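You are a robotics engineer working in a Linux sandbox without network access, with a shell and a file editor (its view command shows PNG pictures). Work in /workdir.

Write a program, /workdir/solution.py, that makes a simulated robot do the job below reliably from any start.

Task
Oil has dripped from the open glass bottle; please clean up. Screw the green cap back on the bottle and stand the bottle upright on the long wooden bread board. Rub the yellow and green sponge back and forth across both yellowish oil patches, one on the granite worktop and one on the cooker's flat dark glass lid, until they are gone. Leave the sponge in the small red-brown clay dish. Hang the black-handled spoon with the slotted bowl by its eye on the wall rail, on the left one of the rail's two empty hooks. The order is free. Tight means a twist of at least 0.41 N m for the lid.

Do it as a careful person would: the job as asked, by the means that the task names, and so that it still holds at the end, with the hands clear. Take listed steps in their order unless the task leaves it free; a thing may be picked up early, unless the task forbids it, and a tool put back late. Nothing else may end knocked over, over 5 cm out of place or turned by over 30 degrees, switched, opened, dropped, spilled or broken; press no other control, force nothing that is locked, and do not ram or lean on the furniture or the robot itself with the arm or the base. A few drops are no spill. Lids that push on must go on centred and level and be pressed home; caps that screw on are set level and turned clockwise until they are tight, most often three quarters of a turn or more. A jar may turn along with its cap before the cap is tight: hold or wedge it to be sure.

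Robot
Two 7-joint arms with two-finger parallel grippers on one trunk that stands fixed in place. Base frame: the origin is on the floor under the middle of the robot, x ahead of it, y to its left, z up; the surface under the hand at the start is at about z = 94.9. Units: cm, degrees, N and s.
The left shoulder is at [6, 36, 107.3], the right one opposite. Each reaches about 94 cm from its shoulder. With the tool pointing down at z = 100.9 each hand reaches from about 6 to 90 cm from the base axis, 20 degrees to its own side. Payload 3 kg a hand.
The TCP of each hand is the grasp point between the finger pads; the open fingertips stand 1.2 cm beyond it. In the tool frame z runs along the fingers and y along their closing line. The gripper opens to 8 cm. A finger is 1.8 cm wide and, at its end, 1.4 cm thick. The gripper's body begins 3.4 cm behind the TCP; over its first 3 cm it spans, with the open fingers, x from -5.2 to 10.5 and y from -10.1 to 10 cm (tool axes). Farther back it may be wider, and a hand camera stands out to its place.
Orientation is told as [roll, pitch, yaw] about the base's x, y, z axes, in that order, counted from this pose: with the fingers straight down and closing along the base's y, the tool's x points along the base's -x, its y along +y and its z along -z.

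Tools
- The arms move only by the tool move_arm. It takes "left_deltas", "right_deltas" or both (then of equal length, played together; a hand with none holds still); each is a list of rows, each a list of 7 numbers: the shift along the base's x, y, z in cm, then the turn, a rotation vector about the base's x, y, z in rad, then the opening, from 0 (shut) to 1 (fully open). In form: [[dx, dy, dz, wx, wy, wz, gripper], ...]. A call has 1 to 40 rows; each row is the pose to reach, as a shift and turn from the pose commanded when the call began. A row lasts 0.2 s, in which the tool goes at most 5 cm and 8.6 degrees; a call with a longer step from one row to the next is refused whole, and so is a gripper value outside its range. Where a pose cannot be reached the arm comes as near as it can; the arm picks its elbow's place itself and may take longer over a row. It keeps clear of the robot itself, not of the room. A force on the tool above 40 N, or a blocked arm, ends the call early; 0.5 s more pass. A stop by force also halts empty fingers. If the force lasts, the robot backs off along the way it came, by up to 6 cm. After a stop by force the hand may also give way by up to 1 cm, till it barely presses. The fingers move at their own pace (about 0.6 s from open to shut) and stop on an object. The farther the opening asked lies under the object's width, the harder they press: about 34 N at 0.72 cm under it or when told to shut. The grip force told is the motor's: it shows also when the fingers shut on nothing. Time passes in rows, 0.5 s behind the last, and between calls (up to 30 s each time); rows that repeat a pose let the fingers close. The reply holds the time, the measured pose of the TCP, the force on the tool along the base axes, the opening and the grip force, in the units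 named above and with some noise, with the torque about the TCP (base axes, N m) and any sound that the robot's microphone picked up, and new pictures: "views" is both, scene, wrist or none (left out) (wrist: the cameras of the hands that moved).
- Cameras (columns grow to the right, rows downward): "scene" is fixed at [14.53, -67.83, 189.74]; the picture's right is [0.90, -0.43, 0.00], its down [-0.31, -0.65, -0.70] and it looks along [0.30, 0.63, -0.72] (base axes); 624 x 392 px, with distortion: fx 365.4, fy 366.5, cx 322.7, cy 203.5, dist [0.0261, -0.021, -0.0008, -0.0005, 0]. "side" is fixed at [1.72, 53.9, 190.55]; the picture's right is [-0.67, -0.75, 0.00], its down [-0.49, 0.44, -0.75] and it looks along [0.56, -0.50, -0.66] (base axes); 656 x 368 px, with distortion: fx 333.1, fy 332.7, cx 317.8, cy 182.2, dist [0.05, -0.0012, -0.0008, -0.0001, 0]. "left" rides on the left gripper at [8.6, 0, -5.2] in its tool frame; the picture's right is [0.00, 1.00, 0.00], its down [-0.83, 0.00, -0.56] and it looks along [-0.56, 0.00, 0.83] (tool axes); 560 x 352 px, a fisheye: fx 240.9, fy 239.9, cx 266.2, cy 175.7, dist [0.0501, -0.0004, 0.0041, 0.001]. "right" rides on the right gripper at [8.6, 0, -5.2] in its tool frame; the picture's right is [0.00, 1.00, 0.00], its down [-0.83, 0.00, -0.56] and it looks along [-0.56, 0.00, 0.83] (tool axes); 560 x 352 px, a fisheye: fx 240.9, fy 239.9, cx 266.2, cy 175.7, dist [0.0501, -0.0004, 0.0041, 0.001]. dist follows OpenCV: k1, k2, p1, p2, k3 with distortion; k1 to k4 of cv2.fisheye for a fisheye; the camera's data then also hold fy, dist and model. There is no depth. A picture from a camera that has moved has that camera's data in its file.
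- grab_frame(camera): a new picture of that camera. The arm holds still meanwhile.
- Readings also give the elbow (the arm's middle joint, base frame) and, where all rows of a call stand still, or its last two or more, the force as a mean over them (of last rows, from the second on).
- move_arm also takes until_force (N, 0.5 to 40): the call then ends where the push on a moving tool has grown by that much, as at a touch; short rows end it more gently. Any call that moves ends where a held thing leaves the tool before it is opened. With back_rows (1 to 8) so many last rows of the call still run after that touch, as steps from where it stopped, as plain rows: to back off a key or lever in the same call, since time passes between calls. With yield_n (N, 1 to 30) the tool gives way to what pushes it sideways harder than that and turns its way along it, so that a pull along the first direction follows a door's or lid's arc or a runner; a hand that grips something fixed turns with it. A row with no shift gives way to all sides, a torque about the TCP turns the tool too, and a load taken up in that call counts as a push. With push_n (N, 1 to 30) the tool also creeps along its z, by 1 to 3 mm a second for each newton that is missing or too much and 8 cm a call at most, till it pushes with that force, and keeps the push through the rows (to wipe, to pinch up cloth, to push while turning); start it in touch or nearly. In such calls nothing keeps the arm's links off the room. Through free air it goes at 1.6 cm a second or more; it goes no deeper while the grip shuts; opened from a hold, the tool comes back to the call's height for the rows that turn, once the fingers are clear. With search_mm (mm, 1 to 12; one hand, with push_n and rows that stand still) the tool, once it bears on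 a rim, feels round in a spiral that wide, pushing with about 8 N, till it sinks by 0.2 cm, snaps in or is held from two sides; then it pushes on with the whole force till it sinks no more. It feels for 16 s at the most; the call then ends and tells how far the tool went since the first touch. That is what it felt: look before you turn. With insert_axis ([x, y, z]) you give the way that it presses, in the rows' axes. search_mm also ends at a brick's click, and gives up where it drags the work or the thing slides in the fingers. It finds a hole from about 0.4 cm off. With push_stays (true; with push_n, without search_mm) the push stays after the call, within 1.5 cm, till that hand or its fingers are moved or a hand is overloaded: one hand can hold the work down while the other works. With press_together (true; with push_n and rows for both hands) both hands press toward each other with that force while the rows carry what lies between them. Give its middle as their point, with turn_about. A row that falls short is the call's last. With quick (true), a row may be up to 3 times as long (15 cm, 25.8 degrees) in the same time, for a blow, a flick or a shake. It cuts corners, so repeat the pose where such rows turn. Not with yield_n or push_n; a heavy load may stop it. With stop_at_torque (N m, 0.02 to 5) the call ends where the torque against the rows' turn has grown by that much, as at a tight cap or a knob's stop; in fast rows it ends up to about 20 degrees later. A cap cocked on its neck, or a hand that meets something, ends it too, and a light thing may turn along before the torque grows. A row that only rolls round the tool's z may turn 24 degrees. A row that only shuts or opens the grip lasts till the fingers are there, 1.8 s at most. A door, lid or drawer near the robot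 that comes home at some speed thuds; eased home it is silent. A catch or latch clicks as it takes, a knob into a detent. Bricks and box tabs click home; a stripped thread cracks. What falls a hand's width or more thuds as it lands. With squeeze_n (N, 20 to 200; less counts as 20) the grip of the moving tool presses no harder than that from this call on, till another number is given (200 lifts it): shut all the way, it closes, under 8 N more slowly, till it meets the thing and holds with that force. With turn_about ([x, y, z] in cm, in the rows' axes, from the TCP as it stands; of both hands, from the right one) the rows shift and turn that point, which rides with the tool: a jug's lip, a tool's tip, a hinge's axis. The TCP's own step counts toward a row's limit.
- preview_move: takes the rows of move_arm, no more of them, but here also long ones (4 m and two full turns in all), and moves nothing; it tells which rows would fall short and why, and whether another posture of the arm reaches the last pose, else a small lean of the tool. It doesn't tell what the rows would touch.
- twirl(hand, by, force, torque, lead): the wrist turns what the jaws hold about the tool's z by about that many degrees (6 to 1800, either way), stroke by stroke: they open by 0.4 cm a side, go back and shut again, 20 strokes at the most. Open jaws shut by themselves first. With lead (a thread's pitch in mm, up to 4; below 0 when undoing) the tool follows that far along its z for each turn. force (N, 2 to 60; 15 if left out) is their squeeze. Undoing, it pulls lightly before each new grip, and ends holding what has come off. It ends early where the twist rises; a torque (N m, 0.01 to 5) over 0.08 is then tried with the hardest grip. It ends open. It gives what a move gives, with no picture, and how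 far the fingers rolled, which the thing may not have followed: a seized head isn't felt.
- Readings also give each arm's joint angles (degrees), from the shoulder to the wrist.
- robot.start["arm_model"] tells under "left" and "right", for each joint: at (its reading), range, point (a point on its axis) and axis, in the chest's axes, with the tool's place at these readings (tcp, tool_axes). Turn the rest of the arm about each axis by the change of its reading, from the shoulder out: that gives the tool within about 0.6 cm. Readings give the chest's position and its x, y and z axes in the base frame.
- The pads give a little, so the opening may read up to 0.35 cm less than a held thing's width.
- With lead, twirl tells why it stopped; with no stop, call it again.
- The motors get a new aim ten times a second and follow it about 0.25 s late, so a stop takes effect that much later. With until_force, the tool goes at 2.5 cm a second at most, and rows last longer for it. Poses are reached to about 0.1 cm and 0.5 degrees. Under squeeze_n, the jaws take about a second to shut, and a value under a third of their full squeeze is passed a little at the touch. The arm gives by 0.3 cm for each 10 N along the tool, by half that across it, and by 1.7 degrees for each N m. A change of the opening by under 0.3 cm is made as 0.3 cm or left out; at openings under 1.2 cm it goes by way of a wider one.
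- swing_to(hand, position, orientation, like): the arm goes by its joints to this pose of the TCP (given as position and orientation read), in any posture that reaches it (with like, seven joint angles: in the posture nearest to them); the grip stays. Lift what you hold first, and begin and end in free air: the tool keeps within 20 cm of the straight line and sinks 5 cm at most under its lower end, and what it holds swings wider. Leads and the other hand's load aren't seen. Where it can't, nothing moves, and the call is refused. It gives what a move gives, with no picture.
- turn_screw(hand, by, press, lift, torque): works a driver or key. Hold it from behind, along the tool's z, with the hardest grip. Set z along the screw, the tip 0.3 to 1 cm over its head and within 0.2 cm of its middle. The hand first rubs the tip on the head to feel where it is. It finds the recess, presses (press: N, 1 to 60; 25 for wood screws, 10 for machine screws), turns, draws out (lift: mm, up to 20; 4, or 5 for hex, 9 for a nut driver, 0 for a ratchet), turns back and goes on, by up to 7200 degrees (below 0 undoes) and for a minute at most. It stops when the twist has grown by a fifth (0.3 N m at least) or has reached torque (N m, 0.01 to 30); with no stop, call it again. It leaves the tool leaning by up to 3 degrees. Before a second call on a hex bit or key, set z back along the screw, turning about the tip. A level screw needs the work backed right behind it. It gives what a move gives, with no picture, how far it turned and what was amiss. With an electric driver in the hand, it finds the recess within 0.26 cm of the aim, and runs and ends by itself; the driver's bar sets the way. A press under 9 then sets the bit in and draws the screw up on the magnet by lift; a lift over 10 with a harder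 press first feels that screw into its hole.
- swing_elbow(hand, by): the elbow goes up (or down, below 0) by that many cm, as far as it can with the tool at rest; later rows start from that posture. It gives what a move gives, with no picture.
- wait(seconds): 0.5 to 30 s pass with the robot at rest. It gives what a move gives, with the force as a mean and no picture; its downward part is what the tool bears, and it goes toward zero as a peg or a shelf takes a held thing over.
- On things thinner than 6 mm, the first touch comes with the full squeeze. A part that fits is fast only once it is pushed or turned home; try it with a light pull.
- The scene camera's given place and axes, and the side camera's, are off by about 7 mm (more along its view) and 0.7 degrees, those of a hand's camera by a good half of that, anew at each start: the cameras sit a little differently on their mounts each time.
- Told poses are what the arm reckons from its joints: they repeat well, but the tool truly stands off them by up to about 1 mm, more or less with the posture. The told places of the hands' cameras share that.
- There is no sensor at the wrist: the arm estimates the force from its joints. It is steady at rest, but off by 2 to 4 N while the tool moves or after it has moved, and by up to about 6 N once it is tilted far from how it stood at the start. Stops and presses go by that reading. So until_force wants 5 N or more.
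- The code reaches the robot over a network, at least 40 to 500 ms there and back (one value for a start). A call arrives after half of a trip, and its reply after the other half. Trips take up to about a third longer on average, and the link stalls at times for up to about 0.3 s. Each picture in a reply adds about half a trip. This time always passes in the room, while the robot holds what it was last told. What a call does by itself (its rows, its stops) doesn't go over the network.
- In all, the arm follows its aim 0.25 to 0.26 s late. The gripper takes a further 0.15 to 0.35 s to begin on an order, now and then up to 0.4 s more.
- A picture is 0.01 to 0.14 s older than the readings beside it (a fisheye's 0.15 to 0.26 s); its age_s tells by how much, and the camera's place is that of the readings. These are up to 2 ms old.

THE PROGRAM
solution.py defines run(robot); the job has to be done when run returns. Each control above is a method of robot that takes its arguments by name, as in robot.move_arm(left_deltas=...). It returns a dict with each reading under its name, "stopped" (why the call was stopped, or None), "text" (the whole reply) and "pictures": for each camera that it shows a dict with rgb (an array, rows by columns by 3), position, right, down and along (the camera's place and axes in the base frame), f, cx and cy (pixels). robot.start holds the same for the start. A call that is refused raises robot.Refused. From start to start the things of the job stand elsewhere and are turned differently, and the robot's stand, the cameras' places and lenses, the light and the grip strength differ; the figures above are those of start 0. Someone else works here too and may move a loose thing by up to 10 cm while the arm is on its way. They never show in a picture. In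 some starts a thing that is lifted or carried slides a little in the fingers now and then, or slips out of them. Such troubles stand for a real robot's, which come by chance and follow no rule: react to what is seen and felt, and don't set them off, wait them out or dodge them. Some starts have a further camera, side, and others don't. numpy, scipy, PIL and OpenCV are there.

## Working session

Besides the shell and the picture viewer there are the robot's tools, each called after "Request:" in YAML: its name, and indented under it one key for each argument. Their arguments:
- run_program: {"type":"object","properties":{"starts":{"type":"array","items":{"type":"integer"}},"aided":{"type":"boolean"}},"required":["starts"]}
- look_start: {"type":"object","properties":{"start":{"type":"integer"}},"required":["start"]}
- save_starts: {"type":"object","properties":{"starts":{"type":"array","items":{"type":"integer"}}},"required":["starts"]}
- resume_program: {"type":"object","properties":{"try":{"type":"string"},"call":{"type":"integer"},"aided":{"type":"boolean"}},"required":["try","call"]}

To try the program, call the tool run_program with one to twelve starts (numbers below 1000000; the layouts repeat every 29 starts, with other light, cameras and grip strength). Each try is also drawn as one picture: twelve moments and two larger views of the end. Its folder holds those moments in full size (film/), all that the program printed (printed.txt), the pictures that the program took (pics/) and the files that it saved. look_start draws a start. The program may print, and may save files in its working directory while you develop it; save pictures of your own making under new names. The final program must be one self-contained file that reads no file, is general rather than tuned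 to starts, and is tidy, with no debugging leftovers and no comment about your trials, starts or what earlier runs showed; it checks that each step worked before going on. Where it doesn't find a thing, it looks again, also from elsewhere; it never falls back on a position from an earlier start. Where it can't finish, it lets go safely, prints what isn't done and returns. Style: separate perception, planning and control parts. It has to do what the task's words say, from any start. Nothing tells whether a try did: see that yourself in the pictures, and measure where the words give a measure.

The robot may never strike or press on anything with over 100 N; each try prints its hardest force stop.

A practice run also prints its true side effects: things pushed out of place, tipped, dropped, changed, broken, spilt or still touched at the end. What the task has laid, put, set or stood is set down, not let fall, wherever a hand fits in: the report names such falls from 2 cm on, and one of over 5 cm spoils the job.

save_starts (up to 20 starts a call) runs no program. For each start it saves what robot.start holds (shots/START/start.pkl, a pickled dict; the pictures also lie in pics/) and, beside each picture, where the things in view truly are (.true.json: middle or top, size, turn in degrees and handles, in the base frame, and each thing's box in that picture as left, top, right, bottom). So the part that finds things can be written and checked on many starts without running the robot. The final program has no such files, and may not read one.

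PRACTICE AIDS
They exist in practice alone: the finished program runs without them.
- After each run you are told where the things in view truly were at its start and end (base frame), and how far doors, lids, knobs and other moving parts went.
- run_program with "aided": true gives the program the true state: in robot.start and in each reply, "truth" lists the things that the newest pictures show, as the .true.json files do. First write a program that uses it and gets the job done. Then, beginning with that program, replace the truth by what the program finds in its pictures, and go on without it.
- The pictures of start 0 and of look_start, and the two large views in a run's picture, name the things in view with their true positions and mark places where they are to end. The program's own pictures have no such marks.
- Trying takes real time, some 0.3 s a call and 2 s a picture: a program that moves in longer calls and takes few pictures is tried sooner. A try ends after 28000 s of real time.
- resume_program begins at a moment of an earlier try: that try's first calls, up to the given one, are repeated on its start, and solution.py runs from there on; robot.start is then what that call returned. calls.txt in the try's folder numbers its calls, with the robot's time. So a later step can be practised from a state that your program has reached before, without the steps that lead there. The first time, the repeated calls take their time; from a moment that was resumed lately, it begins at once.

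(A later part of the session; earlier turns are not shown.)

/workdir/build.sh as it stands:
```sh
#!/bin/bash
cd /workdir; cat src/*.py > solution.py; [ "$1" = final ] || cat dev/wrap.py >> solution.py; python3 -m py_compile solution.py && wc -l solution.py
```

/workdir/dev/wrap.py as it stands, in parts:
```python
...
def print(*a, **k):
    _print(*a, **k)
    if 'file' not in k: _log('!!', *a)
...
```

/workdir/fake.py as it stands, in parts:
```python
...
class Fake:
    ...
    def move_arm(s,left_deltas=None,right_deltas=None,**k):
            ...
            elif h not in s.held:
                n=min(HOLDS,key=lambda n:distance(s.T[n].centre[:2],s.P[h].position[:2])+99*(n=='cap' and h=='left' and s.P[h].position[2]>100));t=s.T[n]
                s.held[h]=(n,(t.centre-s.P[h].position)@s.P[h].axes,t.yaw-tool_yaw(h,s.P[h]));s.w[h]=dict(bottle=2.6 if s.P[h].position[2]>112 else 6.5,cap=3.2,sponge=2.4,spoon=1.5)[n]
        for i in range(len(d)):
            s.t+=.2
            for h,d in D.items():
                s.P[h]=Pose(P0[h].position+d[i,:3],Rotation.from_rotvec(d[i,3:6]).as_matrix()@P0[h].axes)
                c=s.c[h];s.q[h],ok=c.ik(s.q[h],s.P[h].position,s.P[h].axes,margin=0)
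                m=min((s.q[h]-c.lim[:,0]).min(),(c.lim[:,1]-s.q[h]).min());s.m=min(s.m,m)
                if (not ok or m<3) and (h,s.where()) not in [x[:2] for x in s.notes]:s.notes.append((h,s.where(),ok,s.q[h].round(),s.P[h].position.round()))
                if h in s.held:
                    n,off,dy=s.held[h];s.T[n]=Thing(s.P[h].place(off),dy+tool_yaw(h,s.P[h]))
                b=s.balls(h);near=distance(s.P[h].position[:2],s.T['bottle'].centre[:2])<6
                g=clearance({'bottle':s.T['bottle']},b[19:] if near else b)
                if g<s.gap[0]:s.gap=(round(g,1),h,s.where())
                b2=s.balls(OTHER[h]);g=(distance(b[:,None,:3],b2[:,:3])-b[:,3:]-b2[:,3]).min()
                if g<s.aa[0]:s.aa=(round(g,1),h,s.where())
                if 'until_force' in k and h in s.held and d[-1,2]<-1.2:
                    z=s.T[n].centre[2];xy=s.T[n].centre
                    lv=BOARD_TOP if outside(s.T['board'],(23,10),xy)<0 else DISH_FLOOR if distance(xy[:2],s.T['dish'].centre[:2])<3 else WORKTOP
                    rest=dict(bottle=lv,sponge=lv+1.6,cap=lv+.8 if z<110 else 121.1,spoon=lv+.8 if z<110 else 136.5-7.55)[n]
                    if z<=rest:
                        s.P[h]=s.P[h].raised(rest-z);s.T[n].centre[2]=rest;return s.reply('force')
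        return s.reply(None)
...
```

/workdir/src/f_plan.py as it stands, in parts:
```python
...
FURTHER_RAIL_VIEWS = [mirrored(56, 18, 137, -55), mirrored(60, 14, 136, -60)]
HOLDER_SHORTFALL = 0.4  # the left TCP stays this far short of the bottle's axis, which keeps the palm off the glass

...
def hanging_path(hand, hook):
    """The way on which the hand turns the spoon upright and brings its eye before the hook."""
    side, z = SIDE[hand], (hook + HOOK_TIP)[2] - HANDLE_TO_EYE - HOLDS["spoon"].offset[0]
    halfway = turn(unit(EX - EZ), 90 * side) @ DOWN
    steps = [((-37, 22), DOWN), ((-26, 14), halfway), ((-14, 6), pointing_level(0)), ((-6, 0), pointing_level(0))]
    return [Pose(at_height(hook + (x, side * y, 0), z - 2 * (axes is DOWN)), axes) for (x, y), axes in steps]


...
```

View /workdir/runs/032_start937514/film.png

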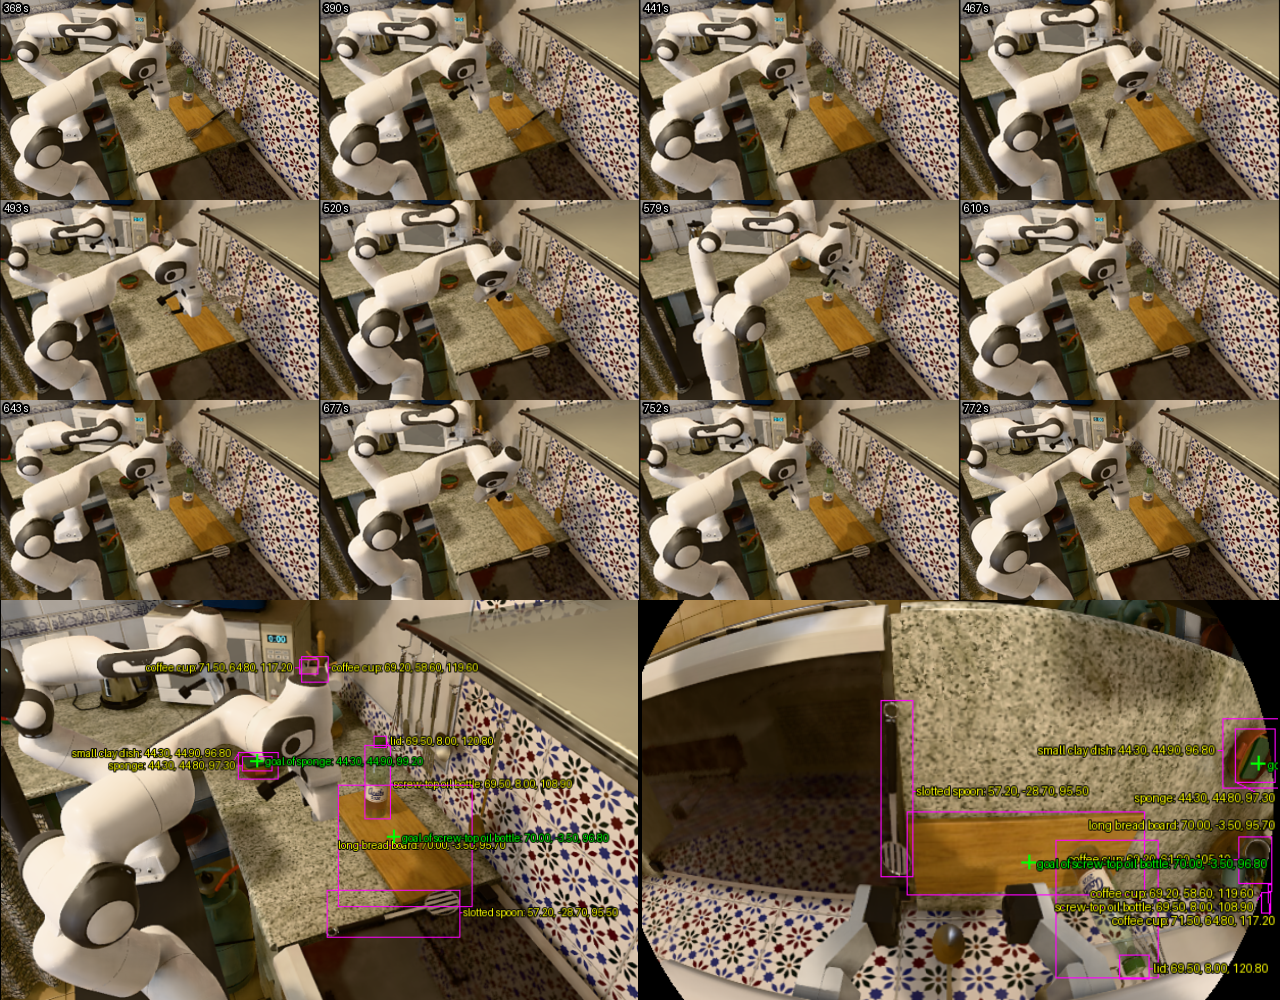

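```bash
cd /workdir; cp /tmp/v030.py solution.py; sed -n 60,100p fake.py | cut -c1-220; head -12 dv.py | cut -c1-200; nproc; time (seq 0 28 | xargs -P 6 -n 5 python3 fake.py x > /tmp/f_old.txt 2>&1); cp src/f_plan.py /tmp/f_plan_old.py
sed -i 's/steps = \[((-37, 22), DOWN), ((-26, 14), halfway), ((-14, 6), pointing_level(0)), ((-6, 0), pointing_level(0))\]/steps = zip((-37, -26, -14, -6), HANGING_DETOUR[hand], (DOWN, halfway, pointing_level(0), pointing_level(0)))/; s/return \[Pose(at_height(hook + (x, side \* y, 0), z - 2 \* (axes is DOWN)), axes) for (x, y), axes in steps\]/return [Pose(at_height(hook + (x, y, 0), z - 2 * (axes is DOWN)), axes) for x, y, axes in steps]/; s/^HOLDER_SHORTFALL = /HANGING_DETOUR = {"left": (22, 14, 6, 0), "right": (-12, -10, -6, 0)}  # keeps the spoon off the cooker\nHOLDER_SHORTFALL = /' src/f_plan.py; diff src/f_plan.py /tmp/f_plan_old.py;  seq 0 28 | xargs -P 6 -n 5 python3 fake.py x > /tmp/f_new.txt 2>&1; sort -n /tmp/f_old.txt | cut -c1-200; echo; diff <(sort -n /tmp/f_old.txt) <(sort -n /tmp/f_new.txt) | grep '^>' | cut -c1-200
```

```text
    def twirl(s,hand,**k):
        s.held.pop(hand,None);s.w[hand]=5;s.t+=36;s.P[hand]=Pose(s.P[hand].position-.3*EZ,turn(EZ,84)@s.P[hand].axes);s.q[hand][6]-=84;return dict(s.reply('the twist at the wrist rose to the torque asked for'),**{'finger
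def trial(n,shove=None):
    r=Fake(n,shove);cp=lambda k:Thing(r.T[k].centre.copy(),r.T[k].yaw)
    dv.View=lambda *a:None;dv.Rig.calibrate=lambda s,v:None
    for k in PRISMS: setattr(dv,'find_'+k,lambda *a,k=k:cp(k))
    dv.find_capped_bottle=lambda *a:cp('bottle');dv.find_past_load=lambda v,k,b:cp(k);dv.find_hook=lambda v:r.o+[85,-13,142.6]
    dv.find_patch=lambda v,l:circle(4.5)+r.o+([50,-47,94.9] if l else [40,-10,94.9]);dv.oil_left=lambda *a:0;dv.spoon_hangs=lambda *a:True
    dv.cap_in_hand=lambda v,t,d:np.array([0,0,d]);dv.eye_in_hand=lambda v,t,d:np.array([6.75,0,d])
    j=Job(r);t=time.time();u=j.do()
    print(n,shove or '',u,'t%.0f calls %d margin %.0f'%(r.t,r.n,r.m),'bottle',(r.T['bottle'].centre-r.T['board'].centre)[:2].round(),*r.gap,'|',*r.aa,r.notes,'%.0fs'%(time.time()-t))
if __name__=='__main__':
    for n in [int(a) for a in sys.argv[1:] if a!='x']: trial(n)
import glob,json,os,sys,time,pickle
for f in sorted(glob.glob('/workdir/src/*.py')): exec(compile(open(f).read(),f,'exec'))
from mont import mont
np.set_printoptions(precision=2,suppress=True,linewidth=200)
def load(f):
    f=f[:-4] if f.endswith('.png') else f
    d=json.load(open(f+'.json'));d['rgb']=cv2.imread(f+'.png')[...,::-1].copy();return d
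def V(f,m=None):
    h='left' if 'left' in os.path.basename(f) else 'right'
    return View(h,load(f),np.zeros(6) if m is None else m[h])
def u8(a): 
    a=np.clip(a,0,255).astype(np.uint8)
2
160d159
< HANGING_DETOUR = {"left": (22, 14, 6, 0), "right": (-12, -10, -6, 0)}  # keeps the spoon off the cooker
269,270c268,269
<     steps = zip((-37, -26, -14, -6), HANGING_DETOUR[hand], (DOWN, halfway, pointing_level(0), pointing_level(0)))
<     return [Pose(at_height(hook + (x, y, 0), z - 2 * (axes is DOWN)), axes) for x, y, axes in steps]
---
>     steps = [((-37, 22), DOWN), ((-26, 14), halfway), ((-14, 6), pointing_level(0)), ((-6, 0), pointing_level(0))]
>     return [Pose(at_height(hook + (x, side * y, 0), z - 2 * (axes is DOWN)), axes) for (x, y), axes in steps]
0  [] t363 calls 135 margin 15 bottle [ 0. 10.] 3.4 left bottle/bottle_held | 6.0 right bottle/set_cap_on [] 6s
1  [] t395 calls 147 margin 15 bottle [-0. 12.] 3.4 left bottle/bottle_held | 6.0 right bottle/set_cap_on [] 7s
2  [] t361 calls 135 margin 20 bottle [-0. 12.] 3.4 left bottle/bottle_held | 6.0 right bottle/set_cap_on [] 6s
3  [] t395 calls 147 margin 11 bottle [-0. 10.] 3.4 left bottle/bottle_held | 3.0 right _spoon [] 6s
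4  [] t364 calls 135 margin 14 bottle [-0. 12.] 3.4 left bottle/bottle_held | 6.0 right bottle/set_cap_on [] 4s
5  [] t364 calls 135 margin 24 bottle [-0. 12.] 3.7 left bottle/bottle_held | 6.0 right bottle/set_cap_on [] 6s
6  [] t362 calls 135 margin 13 bottle [-0. 12.] 3.7 left bottle/bottle_held | 5.9 right _spoon [] 6s
7  [] t361 calls 135 margin 10 bottle [-0. 12.] 3.4 left bottle/bottle_held | 6.0 right bottle/set_cap_on [] 6s
8  [] t361 calls 135 margin 11 bottle [-0. 10.] 3.4 left bottle/bottle_held | 3.0 right _spoon [] 6s
9  [] t362 calls 136 margin 16 bottle [-0. 12.] 3.4 left bottle/bottle_held | 6.0 right bottle/set_cap_on [] 5s
10  [] t394 calls 147 margin 6 bottle [-0. 12.] 3.4 left bottle/bottle_held | 4.6 left _patches/fetch/take/hover_over/go [] 7s
11  [] t363 calls 135 margin 23 bottle [-0. 12.] 3.4 left bottle/bottle_held | 6.0 right bottle/set_cap_on [] 6s
12  [] t364 calls 135 margin 14 bottle [-0. 12.] 3.4 left bottle/bottle_held | 6.0 right bottle/set_cap_on [] 6s
13  [] t362 calls 135 margin 7 bottle [-0. 12.] 3.7 left bottle/bottle_held | 2.9 left _round [] 6s
14  [] t361 calls 135 margin 20 bottle [ 1. 14.] 3.2 right bottle/go | 6.0 right bottle/set_cap_on [] 4s
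15  [] t362 calls 135 margin 13 bottle [-0. 10.] 3.4 left bottle/bottle_held | 3.0 right _spoon [] 6s
16  [] t397 calls 147 margin 18 bottle [ 1. 14.] 3.5 right bottle/go | 6.0 right bottle/set_cap_on [] 7s
17  [] t354 calls 135 margin 4 bottle [ -4. -18.] 3.4 left bottle/bottle_held | 6.0 right bottle/set_cap_on [] 6s
18  [] t393 calls 147 margin 15 bottle [-0. 10.] 3.4 left bottle/bottle_held | 3.0 right _spoon [] 6s
19  [] t357 calls 135 margin 22 bottle [ -4. -18.] 3.4 left bottle/bottle_held | 3.7 left _round [] 4s
20  [] t396 calls 147 margin 16 bottle [-0. 12.] 3.4 left bottle/bottle_held | 5.5 left _patches/fetch/take/hover_over/go [] 7s
21  [] t394 calls 147 margin 13 bottle [-0. 10.] 3.4 left bottle/bottle_held | 3.0 right _spoon [] 7s
22  [] t360 calls 135 margin 22 bottle [ 0. 12.] 2.6 right bottle/go | 6.0 right bottle/set_cap_on [] 6s
23  [] t354 calls 135 margin 21 bottle [ -4. -18.] 3.7 left bottle/bottle_held | 6.0 right bottle/set_cap_on [] 5s
24  [] t394 calls 147 margin 15 bottle [-0. 10.] 3.4 left bottle/bottle_held | 6.0 right bottle/set_cap_on [] 4s
25  [] t357 calls 136 margin 22 bottle [  0. -17.] 3.4 left bottle/bottle_held | 5.3 left _round [] 6s
26  [] t365 calls 136 margin 14 bottle [-0. 12.] 3.4 left bottle/bottle_held | 6.0 right bottle/set_cap_on [] 6s
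27  [] t364 calls 135 margin 18 bottle [-0. 12.] 3.4 left bottle/bottle_held | 1.7 left _round [] 6s
28  [] t359 calls 135 margin 9 bottle [-0. 10.] 3.4 left bottle/bottle_held | 3.0 right _spoon [] 6s

> 0  [] t363 calls 135 margin 15 bottle [-0. 12.] 3.4 left bottle/bottle_held | 6.0 right bottle/set_cap_on [] 6s
> 1  [] t395 calls 147 margin 15 bottle [-0. 14.] 3.4 left bottle/bottle_held | 6.0 right bottle/set_cap_on [] 7s
> 2  [] t361 calls 135 margin 20 bottle [-0. 14.] 3.7 left bottle/bottle_held | 5.5 left bottle/bottle_held [] 6s
> 3  [] t395 calls 147 margin 11 bottle [-0. 14.] 3.4 left bottle/bottle_held | 2.9 left bottle/bottle_held [] 7s
> 4  [] t364 calls 135 margin 14 bottle [-0. 14.] 3.4 left bottle/bottle_held | 6.0 right bottle/set_cap_on [] 4s
> 5  [] t363 calls 135 margin 24 bottle [-0. 14.] 3.4 left bottle/bottle_held | 6.0 right bottle/set_cap_on [] 6s
> 6  [] t362 calls 135 margin 13 bottle [-0. 14.] 3.4 left bottle/bottle_held | 5.9 right _spoon [] 6s
> 7  [] t361 calls 135 margin 10 bottle [-0. 14.] 3.7 left bottle/bottle_held | 5.5 left bottle/bottle_held [] 6s
> 8  [] t361 calls 135 margin 11 bottle [-0. 14.] 3.7 left bottle/bottle_held | 2.9 left bottle/bottle_held [] 6s
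> 9  [] t362 calls 136 margin 16 bottle [-0. 14.] 3.4 left bottle/bottle_held | 6.0 right bottle/set_cap_on [] 5s
> 10  [] t394 calls 147 margin 6 bottle [-0. 14.] 3.4 left bottle/bottle_held | 4.5 left _patches/fetch/take/hover_over/go [] 7s
> 11  [] t362 calls 135 margin 23 bottle [-0. 14.] 3.7 left bottle/bottle_held | 5.5 left bottle/bottle_held [] 6s
> 12  [] t363 calls 135 margin 14 bottle [-0. 14.] 3.4 left bottle/bottle_held | 6.0 right bottle/set_cap_on [] 6s
> 13  [] t362 calls 135 margin 7 bottle [-0. 16.] 3.4 left bottle/bottle_held | 2.9 left _round [] 6s
> 14  [] t361 calls 135 margin 20 bottle [ 1. 16.] 3.2 right bottle/go | 5.6 left bottle/bottle_held [] 4s
> 15  [] t361 calls 135 margin 13 bottle [-0. 14.] 3.4 left bottle/bottle_held | 2.9 left bottle/bottle_held [] 6s
> 16  [] t396 calls 147 margin 18 bottle [-1. 14.] 3.4 left bottle/bottle_held | 6.0 right bottle/set_cap_on [] 7s
> 18  [] t392 calls 147 margin 15 bottle [-0. 14.] 3.4 left bottle/bottle_held | 2.9 left bottle/bottle_held [] 7s
> 20  [] t396 calls 147 margin 16 bottle [-0. 14.] 3.4 left bottle/bottle_held | 5.4 left _patches/fetch/take/hover_over/go [] 7s
> 21  [] t394 calls 147 margin 13 bottle [-0. 14.] 3.4 left bottle/bottle_held | 2.9 left bottle/bottle_held [] 7s
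> 22  [] t360 calls 135 margin 22 bottle [ 0. 14.] 2.6 right bottle/go | 5.6 left bottle/bottle_held [] 6s
> 24  [] t392 calls 147 margin 15 bottle [-5.  8.] 3.4 left bottle/bottle_held | 6.0 right bottle/set_cap_on [] 5s
> 26  [] t365 calls 136 margin 14 bottle [-0. 14.] 3.4 left bottle/bottle_held | 6.0 right bottle/set_cap_on [] 6s
> 27  [] t363 calls 135 margin 18 bottle [-0. 14.] 3.7 left bottle/bottle_held | 1.7 left _round [] 6s
> 28  [] t359 calls 135 margin 9 bottle [-0. 14.] 3.4 left bottle/bottle_held | 2.9 left bottle/bottle_held [] 6s
real	0m31.688s
user	1m2.094s
sys	0m0.457s
```

```bash
cd /workdir; sed "s/if g<s.gap\[0\]:s.gap/if g<s.gap[0] and 'spoon' in s.where():s.gap/; s/if g<s.aa\[0\]:s.aa/if g<s.aa[0] and 'spoon' in s.where():s.aa/; s/s.m=min(s.m,m)/s.m=min(s.m,m if h in s.held and s.held[h][0]=='spoon' else 99)/" fake.py > fake2.py
sed -i 's/"right": (-12, -10, -6, 0)/"right": (-13, -12, -6, 0)/' src/f_plan.py; seq 0 28 | xargs -P 2 -n 15 python3 fake2.py x 2>&1 | sort -n | cut -c1-110 > /tmp/f_new.txt; cp src/f_plan.py /tmp/f_plan_new.py; cp /tmp/f_plan_old.py src/f_plan.py;  seq 0 28 | xargs -P 2 -n 15 python3 fake2.py x 2>&1 | sort -n | cut -c20-110 > /tmp/f_old.txt; cp /tmp/f_plan_new.py src/f_plan.py; paste /tmp/f_new.txt /tmp/f_old.txt; cat src/*.py > /tmp/cand.py; awk 'length>120' /tmp/cand.py; python3 -m pyflakes /tmp/cand.py 2>&1 | head; python3 - <<'E'
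import re,ast
s=open('/tmp/cand.py').read();t=ast.parse(s)
names=[n.name for n in ast.walk(t) if isinstance(n,(ast.FunctionDef,ast.ClassDef))]+[n.id for n in ast.walk(t) if isinstance(n,ast.Name) and isinstance(n.ctx,ast.Store)]
print([n for n in set(names) if len(re.findall(r'\b%s\b'%n,s))<2])
import random,glob
used={int(d.split('start')[1]) for d in glob.glob('runs/*start*')}
random.seed();o=[]
while len(o)<12:
    n=random.randrange(1000,999999)
    if n not in used:o.append(n)
print(o,[n%29 for n in o])
E
```

```text
0  [] t362 calls 135 margin 29 bottle [-2. 10.] 5.1 right _spoon/fetch/take/hover_over/go | 9.5 right _spoon [	5 margin 29 bottle [ 0. 10.] 5.4 right _spoon | 9.5 right _spoon [] 2s
1  [] t395 calls 147 margin 29 bottle [-0. 12.] 6.5 right _spoon/fetch/take/hover_over/go | 9.4 right _spoon [	7 margin 29 bottle [-0. 12.] 6.5 right _spoon/fetch/take/hover_over/go | 9.4 right _spoon [
2  [] t361 calls 135 margin 37 bottle [-0. 12.] 6.5 right _spoon/fetch/take | 6.4 right _spoon [] 2s	5 margin 37 bottle [-0. 12.] 6.5 right _spoon/fetch/take | 6.4 right _spoon [] 2s
3  [] t395 calls 147 margin 38 bottle [-0. 12.] 6.5 right _spoon/fetch/take/hover_over/go | 3.0 right _spoon [	7 margin 38 bottle [-0. 10.] 5.5 right _spoon | 3.0 right _spoon [] 2s
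4  [] t363 calls 135 margin 29 bottle [-0. 12.] 6.5 right _spoon/fetch/take/hover_over/go | 9.4 right _spoon [	5 margin 29 bottle [-0. 12.] 6.5 right _spoon/fetch/take/hover_over/go | 9.4 right _spoon [
5  [] t363 calls 135 margin 30 bottle [-0. 12.] 6.5 right _spoon/fetch/take | 12.9 right _spoon [] 2s	5 margin 30 bottle [-0. 12.] 6.5 right _spoon/fetch/take | 12.9 right _spoon [] 2s
6  [] t362 calls 135 margin 29 bottle [-0. 12.] 6.5 right _spoon/fetch/take/hover_over/go | 5.9 right _spoon [	5 margin 29 bottle [-0. 12.] 6.5 right _spoon/fetch/take/hover_over/go | 5.9 right _spoon [
7  [] t360 calls 135 margin 37 bottle [-0. 12.] 6.5 right _spoon/fetch/take | 6.4 right _spoon [] 2s	5 margin 37 bottle [-0. 12.] 6.5 right _spoon/fetch/take | 6.4 right _spoon [] 2s
8  [] t360 calls 135 margin 38 bottle [-0. 12.] 6.5 right _spoon/fetch/take/hover_over/go | 3.0 right _spoon [	5 margin 38 bottle [-0. 10.] 5.5 right _spoon | 3.0 right _spoon [] 2s
9  [] t361 calls 136 margin 29 bottle [-0. 12.] 6.5 right _spoon/fetch/take/hover_over/go | 9.4 right _spoon [	6 margin 29 bottle [-0. 12.] 6.5 right _spoon/fetch/take/hover_over/go | 9.4 right _spoon [
10  [] t393 calls 147 margin 30 bottle [-0. 12.] 6.5 right _spoon/fetch/take/hover_over/go | 5.9 right _spoon 	47 margin 30 bottle [-0. 12.] 6.5 right _spoon/fetch/take/hover_over/go | 5.9 right _spoon 
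11  [] t362 calls 135 margin 37 bottle [-0. 12.] 6.5 right _spoon/fetch/take | 6.4 right _spoon [] 2s	35 margin 37 bottle [-0. 12.] 6.5 right _spoon/fetch/take | 6.4 right _spoon [] 2s
12  [] t363 calls 135 margin 29 bottle [-0. 12.] 6.5 right _spoon/fetch/take/hover_over/go | 9.4 right _spoon 	35 margin 29 bottle [-0. 12.] 6.5 right _spoon/fetch/take/hover_over/go | 9.4 right _spoon 
13  [] t361 calls 135 margin 38 bottle [-0. 14.] 7.2 right _spoon | 3.1 right _spoon [] 2s	35 margin 38 bottle [-0. 12.] 5.7 right _spoon | 3.1 right _spoon [] 2s
14  [] t360 calls 135 margin 37 bottle [ 1. 14.] 6.0 right _spoon/fetch/take | 6.5 right _spoon [] 2s	35 margin 37 bottle [ 1. 14.] 6.0 right _spoon/fetch/take | 6.5 right _spoon [] 2s
15  [] t361 calls 135 margin 38 bottle [-0. 12.] 6.5 right _spoon/fetch/take/hover_over/go | 3.0 right _spoon 	35 margin 38 bottle [-0. 10.] 5.5 right _spoon | 3.0 right _spoon [] 2s
16  [] t396 calls 147 margin 37 bottle [ 1. 14.] 6.5 right _spoon | 6.5 right _spoon [] 2s	47 margin 37 bottle [ 1. 14.] 6.5 right _spoon | 6.5 right _spoon [] 2s
17  [] t354 calls 135 margin 28 bottle [ -4. -18.] 5.6 left _spoon | 33.0 left _spoon [] 2s	35 margin 28 bottle [ -4. -18.] 5.6 left _spoon | 33.0 left _spoon [] 2s
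18  [] t392 calls 147 margin 38 bottle [-0. 12.] 6.5 right _spoon/fetch/take/hover_over/go | 3.0 right _spoon 	47 margin 38 bottle [-0. 10.] 5.5 right _spoon | 3.0 right _spoon [] 2s
19  [] t357 calls 135 margin 28 bottle [ -4. -18.] 5.6 left _spoon | 33.3 left _spoon [] 2s	35 margin 28 bottle [ -4. -18.] 5.6 left _spoon | 33.3 left _spoon [] 2s
20  [] t396 calls 147 margin 29 bottle [-0. 12.] 6.5 right _spoon/fetch/take/hover_over/go | 9.4 right _spoon 	47 margin 29 bottle [-0. 12.] 6.5 right _spoon/fetch/take/hover_over/go | 9.4 right _spoon 
21  [] t394 calls 147 margin 38 bottle [-0. 12.] 6.5 right _spoon/fetch/take/hover_over/go | 3.0 right _spoon 	47 margin 38 bottle [-0. 10.] 5.5 right _spoon | 3.0 right _spoon [] 2s
22  [] t360 calls 135 margin 37 bottle [ 0. 12.] 6.0 right _spoon | 6.5 right _spoon [] 2s	35 margin 37 bottle [ 0. 12.] 6.0 right _spoon | 6.5 right _spoon [] 2s
23  [] t354 calls 135 margin 28 bottle [ -4. -18.] 5.6 left _spoon | 33.0 left _spoon [] 2s	35 margin 28 bottle [ -4. -18.] 5.6 left _spoon | 33.0 left _spoon [] 2s
24  [] t394 calls 147 margin 29 bottle [-0. 12.] 4.8 right _spoon/fetch/take/hover_over/go | 9.5 right _spoon 	47 margin 29 bottle [-0. 10.] 5.2 right _spoon | 9.5 right _spoon [] 2s
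25  [] t357 calls 136 margin 28 bottle [  0. -17.] 4.7 left _spoon | 32.8 left _spoon [] 2s	36 margin 28 bottle [  0. -17.] 4.7 left _spoon | 32.8 left _spoon [] 2s
26  [] t365 calls 136 margin 29 bottle [-0. 12.] 6.5 right _spoon/fetch/take/hover_over/go | 9.4 right _spoon 	36 margin 29 bottle [-0. 12.] 6.5 right _spoon/fetch/take/hover_over/go | 9.4 right _spoon 
27  [] t363 calls 135 margin 37 bottle [-0. 12.] 6.5 right _spoon/fetch/take | 6.4 right _spoon [] 2s	35 margin 37 bottle [-0. 12.] 6.5 right _spoon/fetch/take | 6.4 right _spoon [] 2s
28  [] t359 calls 135 margin 38 bottle [-0. 12.] 6.5 right _spoon/fetch/take/hover_over/go | 3.0 right _spoon 	35 margin 38 bottle [-0. 10.] 5.5 right _spoon | 3.0 right _spoon [] 2s
python3.13: No module named pyflakes
[]
[491701, 130375, 641793, 298902, 981254, 257740, 978464, 351715, 590189, 10802, 272938, 167353] [6, 20, 23, 28, 10, 17, 4, 3, 10, 14, 19, 23]
```

```bash
cd /workdir; ./build.sh final; cp solution.py /tmp/v033.py; rm -rf /tmp/src_v033; cp -r src /tmp/src_v033; grep -nE "open\(|pickle|DBG|truth" solution.py
```

```text
1780 solution.py
```

Request:
run_program:
  starts: [491701,130375,641793,298902,981254]

```text
start 491701: the program ran to its end; ended at 383 s after 139 calls; force stops 0; side effects: none; picture: runs/033_start491701/film.png
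truly, at the start (base frame, cm): screw-top oil bottle middle [40.8, 3.3, 107.3], turned 138.0 degrees; long bread board middle [65.0, -8.5, 95.7], turned -89.0 degrees; sponge middle [41.1, -23.0, 96.5]; small clay dish middle [42.2, 35.7, 96.8], turned 8.0 degrees; slotted spoon middle [61.6, 18.2, 95.7], turned -90.0 degrees; tool rail hook 6 top [79.8, -13.0, 137.1], turned -90.0 degrees
truly, at the end (base frame, cm): screw-top oil bottle middle [64.9, 3.3, 108.9], turned 103.0 degrees; long bread board middle [65.0, -8.5, 95.7], turned -89.0 degrees; sponge middle [42.2, 35.8, 97.3]; small clay dish middle [42.2, 35.7, 96.8], turned 8.0 degrees; slotted spoon middle [79.9, -12.9, 120.7], turned 99.0 degrees; tool rail hook 6 top [79.8, -13.0, 137.1], turned -90.0 degrees; coffee cup middle [64.2, 53.6, 119.6], turned 71.0 degrees; lid middle [64.9, 3.3, 120.9], turned 0.0 degrees; coffee cup middle [64.1, 56.9, 105.1], turned 7.0 degrees; coffee cup middle [66.4, 59.8, 117.2], turned -58.0 degrees; microwave time dial middle [57.1, 71.3, 111.9], turned to -0.0 degrees (shut 0.0, open 330.0); coffee cup middle [70.9, 53.4, 117.5], turned -164.0 degrees; coffee cup middle [68.2, 52.5, 104.9], turned 137.0 degrees; microwave stop button middle [55.2, 72.6, 105.4], slid to -0.0 (shut 0.0, open 0.3); microwave start button middle [59.2, 70.2, 105.4], slid to -0.0 (shut 0.0, open 0.3); mug tree middle [68.0, 56.0, 113.5], turned -65.0 degrees
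truly, parts that move: microwave time dial turns from 0 (shut) to 330 (open) degrees: -0 at the start, -0 to -0 on the way, -0 at the end; top green drawer slides from 0 (shut) to 390 (open) mm: 0 at the start, 0 to 0 on the way, 0 at the end; oven dial turns from 0 (shut) to 240 (open) degrees: 0 at the start, 0 to 0 on the way, 0 at the end; cooker glass lid turns from 0 (shut) to 90 (open) degrees: -0 at the start, -0 to -0 on the way, -0 at the end; microwave stop button slides from 0 (shut) to 3 (open) mm: -0 at the start, -0 to -0 on the way, -0 at the end; front left burner knob turns from 0 (shut) to 180 (open) degrees: 0 at the start, 0 to 0 on the way, 0 at the end; microwave start button slides from 0 (shut) to 3 (open) mm: -0 at the start, -0 to -0 on the way, -0 at the end
The job is done.

start 130375: the program ran to its end; ended at 414 s after 149 calls; force stops 0; side effects: none; picture: runs/033_start130375/film.png
truly, at the start (base frame, cm): screw-top oil bottle middle [34.4, 6.0, 107.3], turned -138.0 degrees; long bread board middle [70.0, -8.5, 95.7], turned -89.0 degrees; sponge middle [33.6, -25.1, 96.5]; small clay dish middle [49.4, 42.5, 96.8], turned 142.0 degrees; slotted spoon middle [66.6, 18.2, 95.7], turned -90.0 degrees; tool rail hook 6 top [84.8, -13.0, 137.1], turned -90.0 degrees
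truly, at the end (base frame, cm): screw-top oil bottle middle [69.9, 3.1, 108.9], turned -165.0 degrees; long bread board middle [70.0, -8.5, 95.7], turned -89.0 degrees; sponge middle [49.4, 42.4, 97.3]; small clay dish middle [49.4, 42.5, 96.8], turned 142.0 degrees; slotted spoon middle [85.0, -13.1, 120.7], turned 101.0 degrees; tool rail hook 6 top [84.8, -13.0, 137.1], turned -90.0 degrees; coffee cup middle [69.2, 53.6, 119.6], turned 71.0 degrees; lid middle [69.9, 3.1, 120.9], turned 10.0 degrees; microwave time dial middle [62.1, 71.2, 111.9], turned to -0.0 degrees (shut 0.0, open 330.0); coffee cup middle [69.2, 56.9, 105.1], turned 7.0 degrees; coffee cup middle [71.5, 59.8, 117.2], turned -58.0 degrees; microwave stop button middle [60.2, 72.6, 105.4], slid to -0.0 (shut 0.0, open 0.3); coffee cup middle [73.2, 52.5, 104.9], turned 137.0 degrees; coffee cup middle [75.9, 53.4, 117.5], turned -164.0 degrees; microwave start button middle [64.2, 70.2, 105.4], slid to -0.0 (shut 0.0, open 0.3)
truly, parts that move: microwave time dial turns from 0 (shut) to 330 (open) degrees: -0 at the start, -0 to -0 on the way, -0 at the end; microwave stop button slides from 0 (shut) to 3 (open) mm: -0 at the start, -0 to -0 on the way, -0 at the end; microwave start button slides from 0 (shut) to 3 (open) mm: -0 at the start, -0 to -0 on the way, -0 at the end; top green drawer slides from 0 (shut) to 390 (open) mm: 0 at the start, 0 to 0 on the way, 0 at the end; cooker glass lid turns from 0 (shut) to 90 (open) degrees: -0 at the start, -0 to -0 on the way, -0 at the end; front left burner knob turns from 0 (shut) to 180 (open) degrees: 0 at the start, 0 to 0 on the way, 0 at the end; oven dial turns from 0 (shut) to 240 (open) degrees: 0 at the start, 0 to 0 on the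 way, 0 at the end; back left burner knob turns from 0 (shut) to 180 (open) degrees: 0 at the start, 0 to 0 on the way, 0 at the end
The job is done.

start 641793: the program ran to its end; ended at 366 s after 139 calls; force stops 0; side effects: none; picture: runs/033_start641793/film.png
truly, at the start (base frame, cm): screw-top oil bottle middle [52.4, 8.5, 107.3], turned -128.0 degrees; long bread board middle [70.0, 1.5, 95.7], turned -89.0 degrees; sponge middle [44.3, -14.7, 96.5]; small clay dish middle [44.8, 46.8, 96.8], turned 5.0 degrees; slotted spoon middle [66.6, 28.2, 95.7], turned -90.0 degrees; tool rail hook 6 top [84.8, -3.0, 137.1], turned -90.0 degrees
truly, at the end (base frame, cm): screw-top oil bottle middle [65.7, -16.2, 108.9], turned -159.0 degrees; long bread board middle [70.0, 1.5, 95.7], turned -89.0 degrees; sponge middle [44.8, 46.8, 97.3]; small clay dish middle [44.8, 46.8, 96.8], turned 5.0 degrees; slotted spoon middle [85.2, -3.0, 120.7], turned 100.0 degrees; tool rail hook 6 top [84.8, -3.0, 137.1], turned -90.0 degrees; lid middle [65.7, -16.2, 120.9], turned -22.0 degrees; coffee cup middle [69.2, 63.6, 119.6], turned 71.0 degrees
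truly, parts that move: oven dial turns from 0 (shut) to 240 (open) degrees: 0 at the start, 0 to 0 on the way, 0 at the end; cooker glass lid turns from 0 (shut) to 90 (open) degrees: -0 at the start, -0 to -0 on the way, -0 at the end; front left burner knob turns from 0 (shut) to 180 (open) degrees: 0 at the start, 0 to 0 on the way, 0 at the end; back left burner knob turns from 0 (shut) to 180 (open) degrees: 0 at the start, 0 to 0 on the way, 0 at the end; middle burner knob turns from 0 (shut) to 180 (open) degrees: 0 at the start, 0 to 0 on the way, 0 at the end; microwave start button slides from 0 (shut) to 3 (open) mm: -0 at the start, -0 to -0 on the way, -0 at the end; microwave stop button slides from 0 (shut) to 3 (open) mm: -0 at the start, -0 to -0 on the way, -0 at the end; microwave time dial turns from 0 (shut) to 330 (open) degrees: -0 at the start, -0 to -0 on the way, -0 at the end
The job is done.

start 298902: the program ran to its end; ended at 412 s after 144 calls; force stops 0; side effects: none; picture: runs/033_start298902/film.png
truly, at the start (base frame, cm): screw-top oil bottle middle [47.3, 5.3, 107.3], turned -117.0 degrees; long bread board middle [65.0, -3.5, 95.7], turned -89.0 degrees; sponge middle [35.0, -21.1, 96.5]; small clay dish middle [39.6, 41.6, 96.8], turned -89.0 degrees; slotted spoon middle [61.6, 23.2, 95.7], turned -90.0 degrees; tool rail hook 6 top [79.8, -8.0, 137.1], turned -90.0 degrees
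truly, at the end (base frame, cm): screw-top oil bottle middle [63.8, 7.9, 108.9], turned -130.0 degrees; long bread board middle [65.0, -3.5, 95.7], turned -89.0 degrees; sponge middle [39.6, 41.5, 97.3]; small clay dish middle [39.6, 41.6, 96.8], turned -89.0 degrees; slotted spoon middle [80.0, -7.8, 120.7], turned 100.0 degrees; tool rail hook 6 top [79.8, -8.0, 137.1], turned -90.0 degrees; lid middle [63.8, 7.9, 120.9], turned -7.0 degrees; coffee cup middle [64.2, 61.9, 105.1], turned 7.0 degrees; coffee cup middle [70.9, 58.4, 117.5], turned -164.0 degrees; coffee cup middle [68.2, 57.5, 104.9], turned 137.0 degrees; serving spoon middle [80.0, -19.5, 119.6], turned -90.0 degrees; mug tree middle [68.0, 61.0, 113.5], turned -65.0 degrees; microwave stop button middle [55.2, 77.6, 105.4], slid to -0.0 (shut 0.0, open 0.3); microwave start button middle [59.2, 75.2, 105.4], slid to -0.0 (shut 0.0, open 0.3); tea strainer middle [80.0, -0.5, 127.1], turned -90.0 degrees
truly, parts that move: top green drawer slides from 0 (shut) to 390 (open) mm: 0 at the start, 0 to 0 on the way, 0 at the end; cooker glass lid turns from 0 (shut) to 90 (open) degrees: -0 at the start, -0 to -0 on the way, -0 at the end; microwave time dial turns from 0 (shut) to 330 (open) degrees: -0 at the start, -0 to -0 on the way, -0 at the end; microwave stop button slides from 0 (shut) to 3 (open) mm: -0 at the start, -0 to -0 on the way, -0 at the end; microwave start button slides from 0 (shut) to 3 (open) mm: -0 at the start, -0 to -0 on the way, -0 at the end
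The job is done.

start 981254: the program ran to its end; ended at 404 s after 151 calls; force stops 0; side effects: none; picture: runs/033_start981254/film.png
truly, at the start (base frame, cm): screw-top oil bottle middle [37.5, 3.1, 107.3], turned -17.0 degrees; long bread board middle [65.0, -8.5, 95.7], turned -89.0 degrees; sponge middle [33.0, -27.1, 96.5]; small clay dish middle [36.5, 32.8, 96.8], turned 45.0 degrees; slotted spoon middle [61.6, 18.2, 95.7], turned -90.0 degrees; tool rail hook 6 top [79.8, -13.0, 137.1], turned -90.0 degrees
truly, at the end (base frame, cm): screw-top oil bottle middle [64.9, 3.2, 108.9], turned -47.0 degrees; long bread board middle [65.0, -8.5, 95.7], turned -89.0 degrees; sponge middle [36.5, 32.6, 97.3]; small clay dish middle [36.5, 32.8, 96.8], turned 45.0 degrees; slotted spoon middle [80.2, -12.9, 120.7], turned 99.0 degrees; tool rail hook 6 top [79.8, -13.0, 137.1], turned -90.0 degrees; coffee cup middle [64.2, 53.6, 119.6], turned 71.0 degrees; lid middle [64.9, 3.2, 120.8], turned 0.0 degrees; coffee cup middle [64.2, 56.9, 105.1], turned 7.0 degrees; microwave time dial middle [57.1, 71.2, 111.9], turned to -0.0 degrees (shut 0.0, open 330.0); coffee cup middle [70.9, 53.4, 117.5], turned -164.0 degrees; coffee cup middle [68.2, 52.5, 104.9], turned 137.0 degrees; microwave stop button middle [55.2, 72.6, 105.4], slid to -0.0 (shut 0.0, open 0.3); microwave start button middle [59.2, 70.2, 105.4], slid to -0.0 (shut 0.0, open 0.3); mug tree middle [68.0, 56.0, 113.5], turned -65.0 degrees; serving spoon middle [80.0, -24.5, 119.6], turned -90.0 degrees
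truly, parts that move: microwave time dial turns from 0 (shut) to 330 (open) degrees: -0 at the start, -0 to -0 on the way, -0 at the end; microwave stop button slides from 0 (shut) to 3 (open) mm: -0 at the start, -0 to -0 on the way, -0 at the end; microwave start button slides from 0 (shut) to 3 (open) mm: -0 at the start, -0 to -0 on the way, -0 at the end; oven dial turns from 0 (shut) to 240 (open) degrees: 0 at the start, 0 to 0 on the way, 0 at the end; cooker glass lid turns from 0 (shut) to 90 (open) degrees: -0 at the start, -0 to -0 on the way, -0 at the end; front left burner knob turns from 0 (shut) to 180 (open) degrees: 0 at the start, 0 to 0 on the way, 0 at the end; back left burner knob turns from 0 (shut) to 180 (open) degrees: 0 at the start, 0 to 0 on the way, 0 at the end; middle burner knob turns from 0 (shut) to 180 (open) degrees: 0 at the start, 0 to 0 on the way, 0 at the end
The job is done.
```

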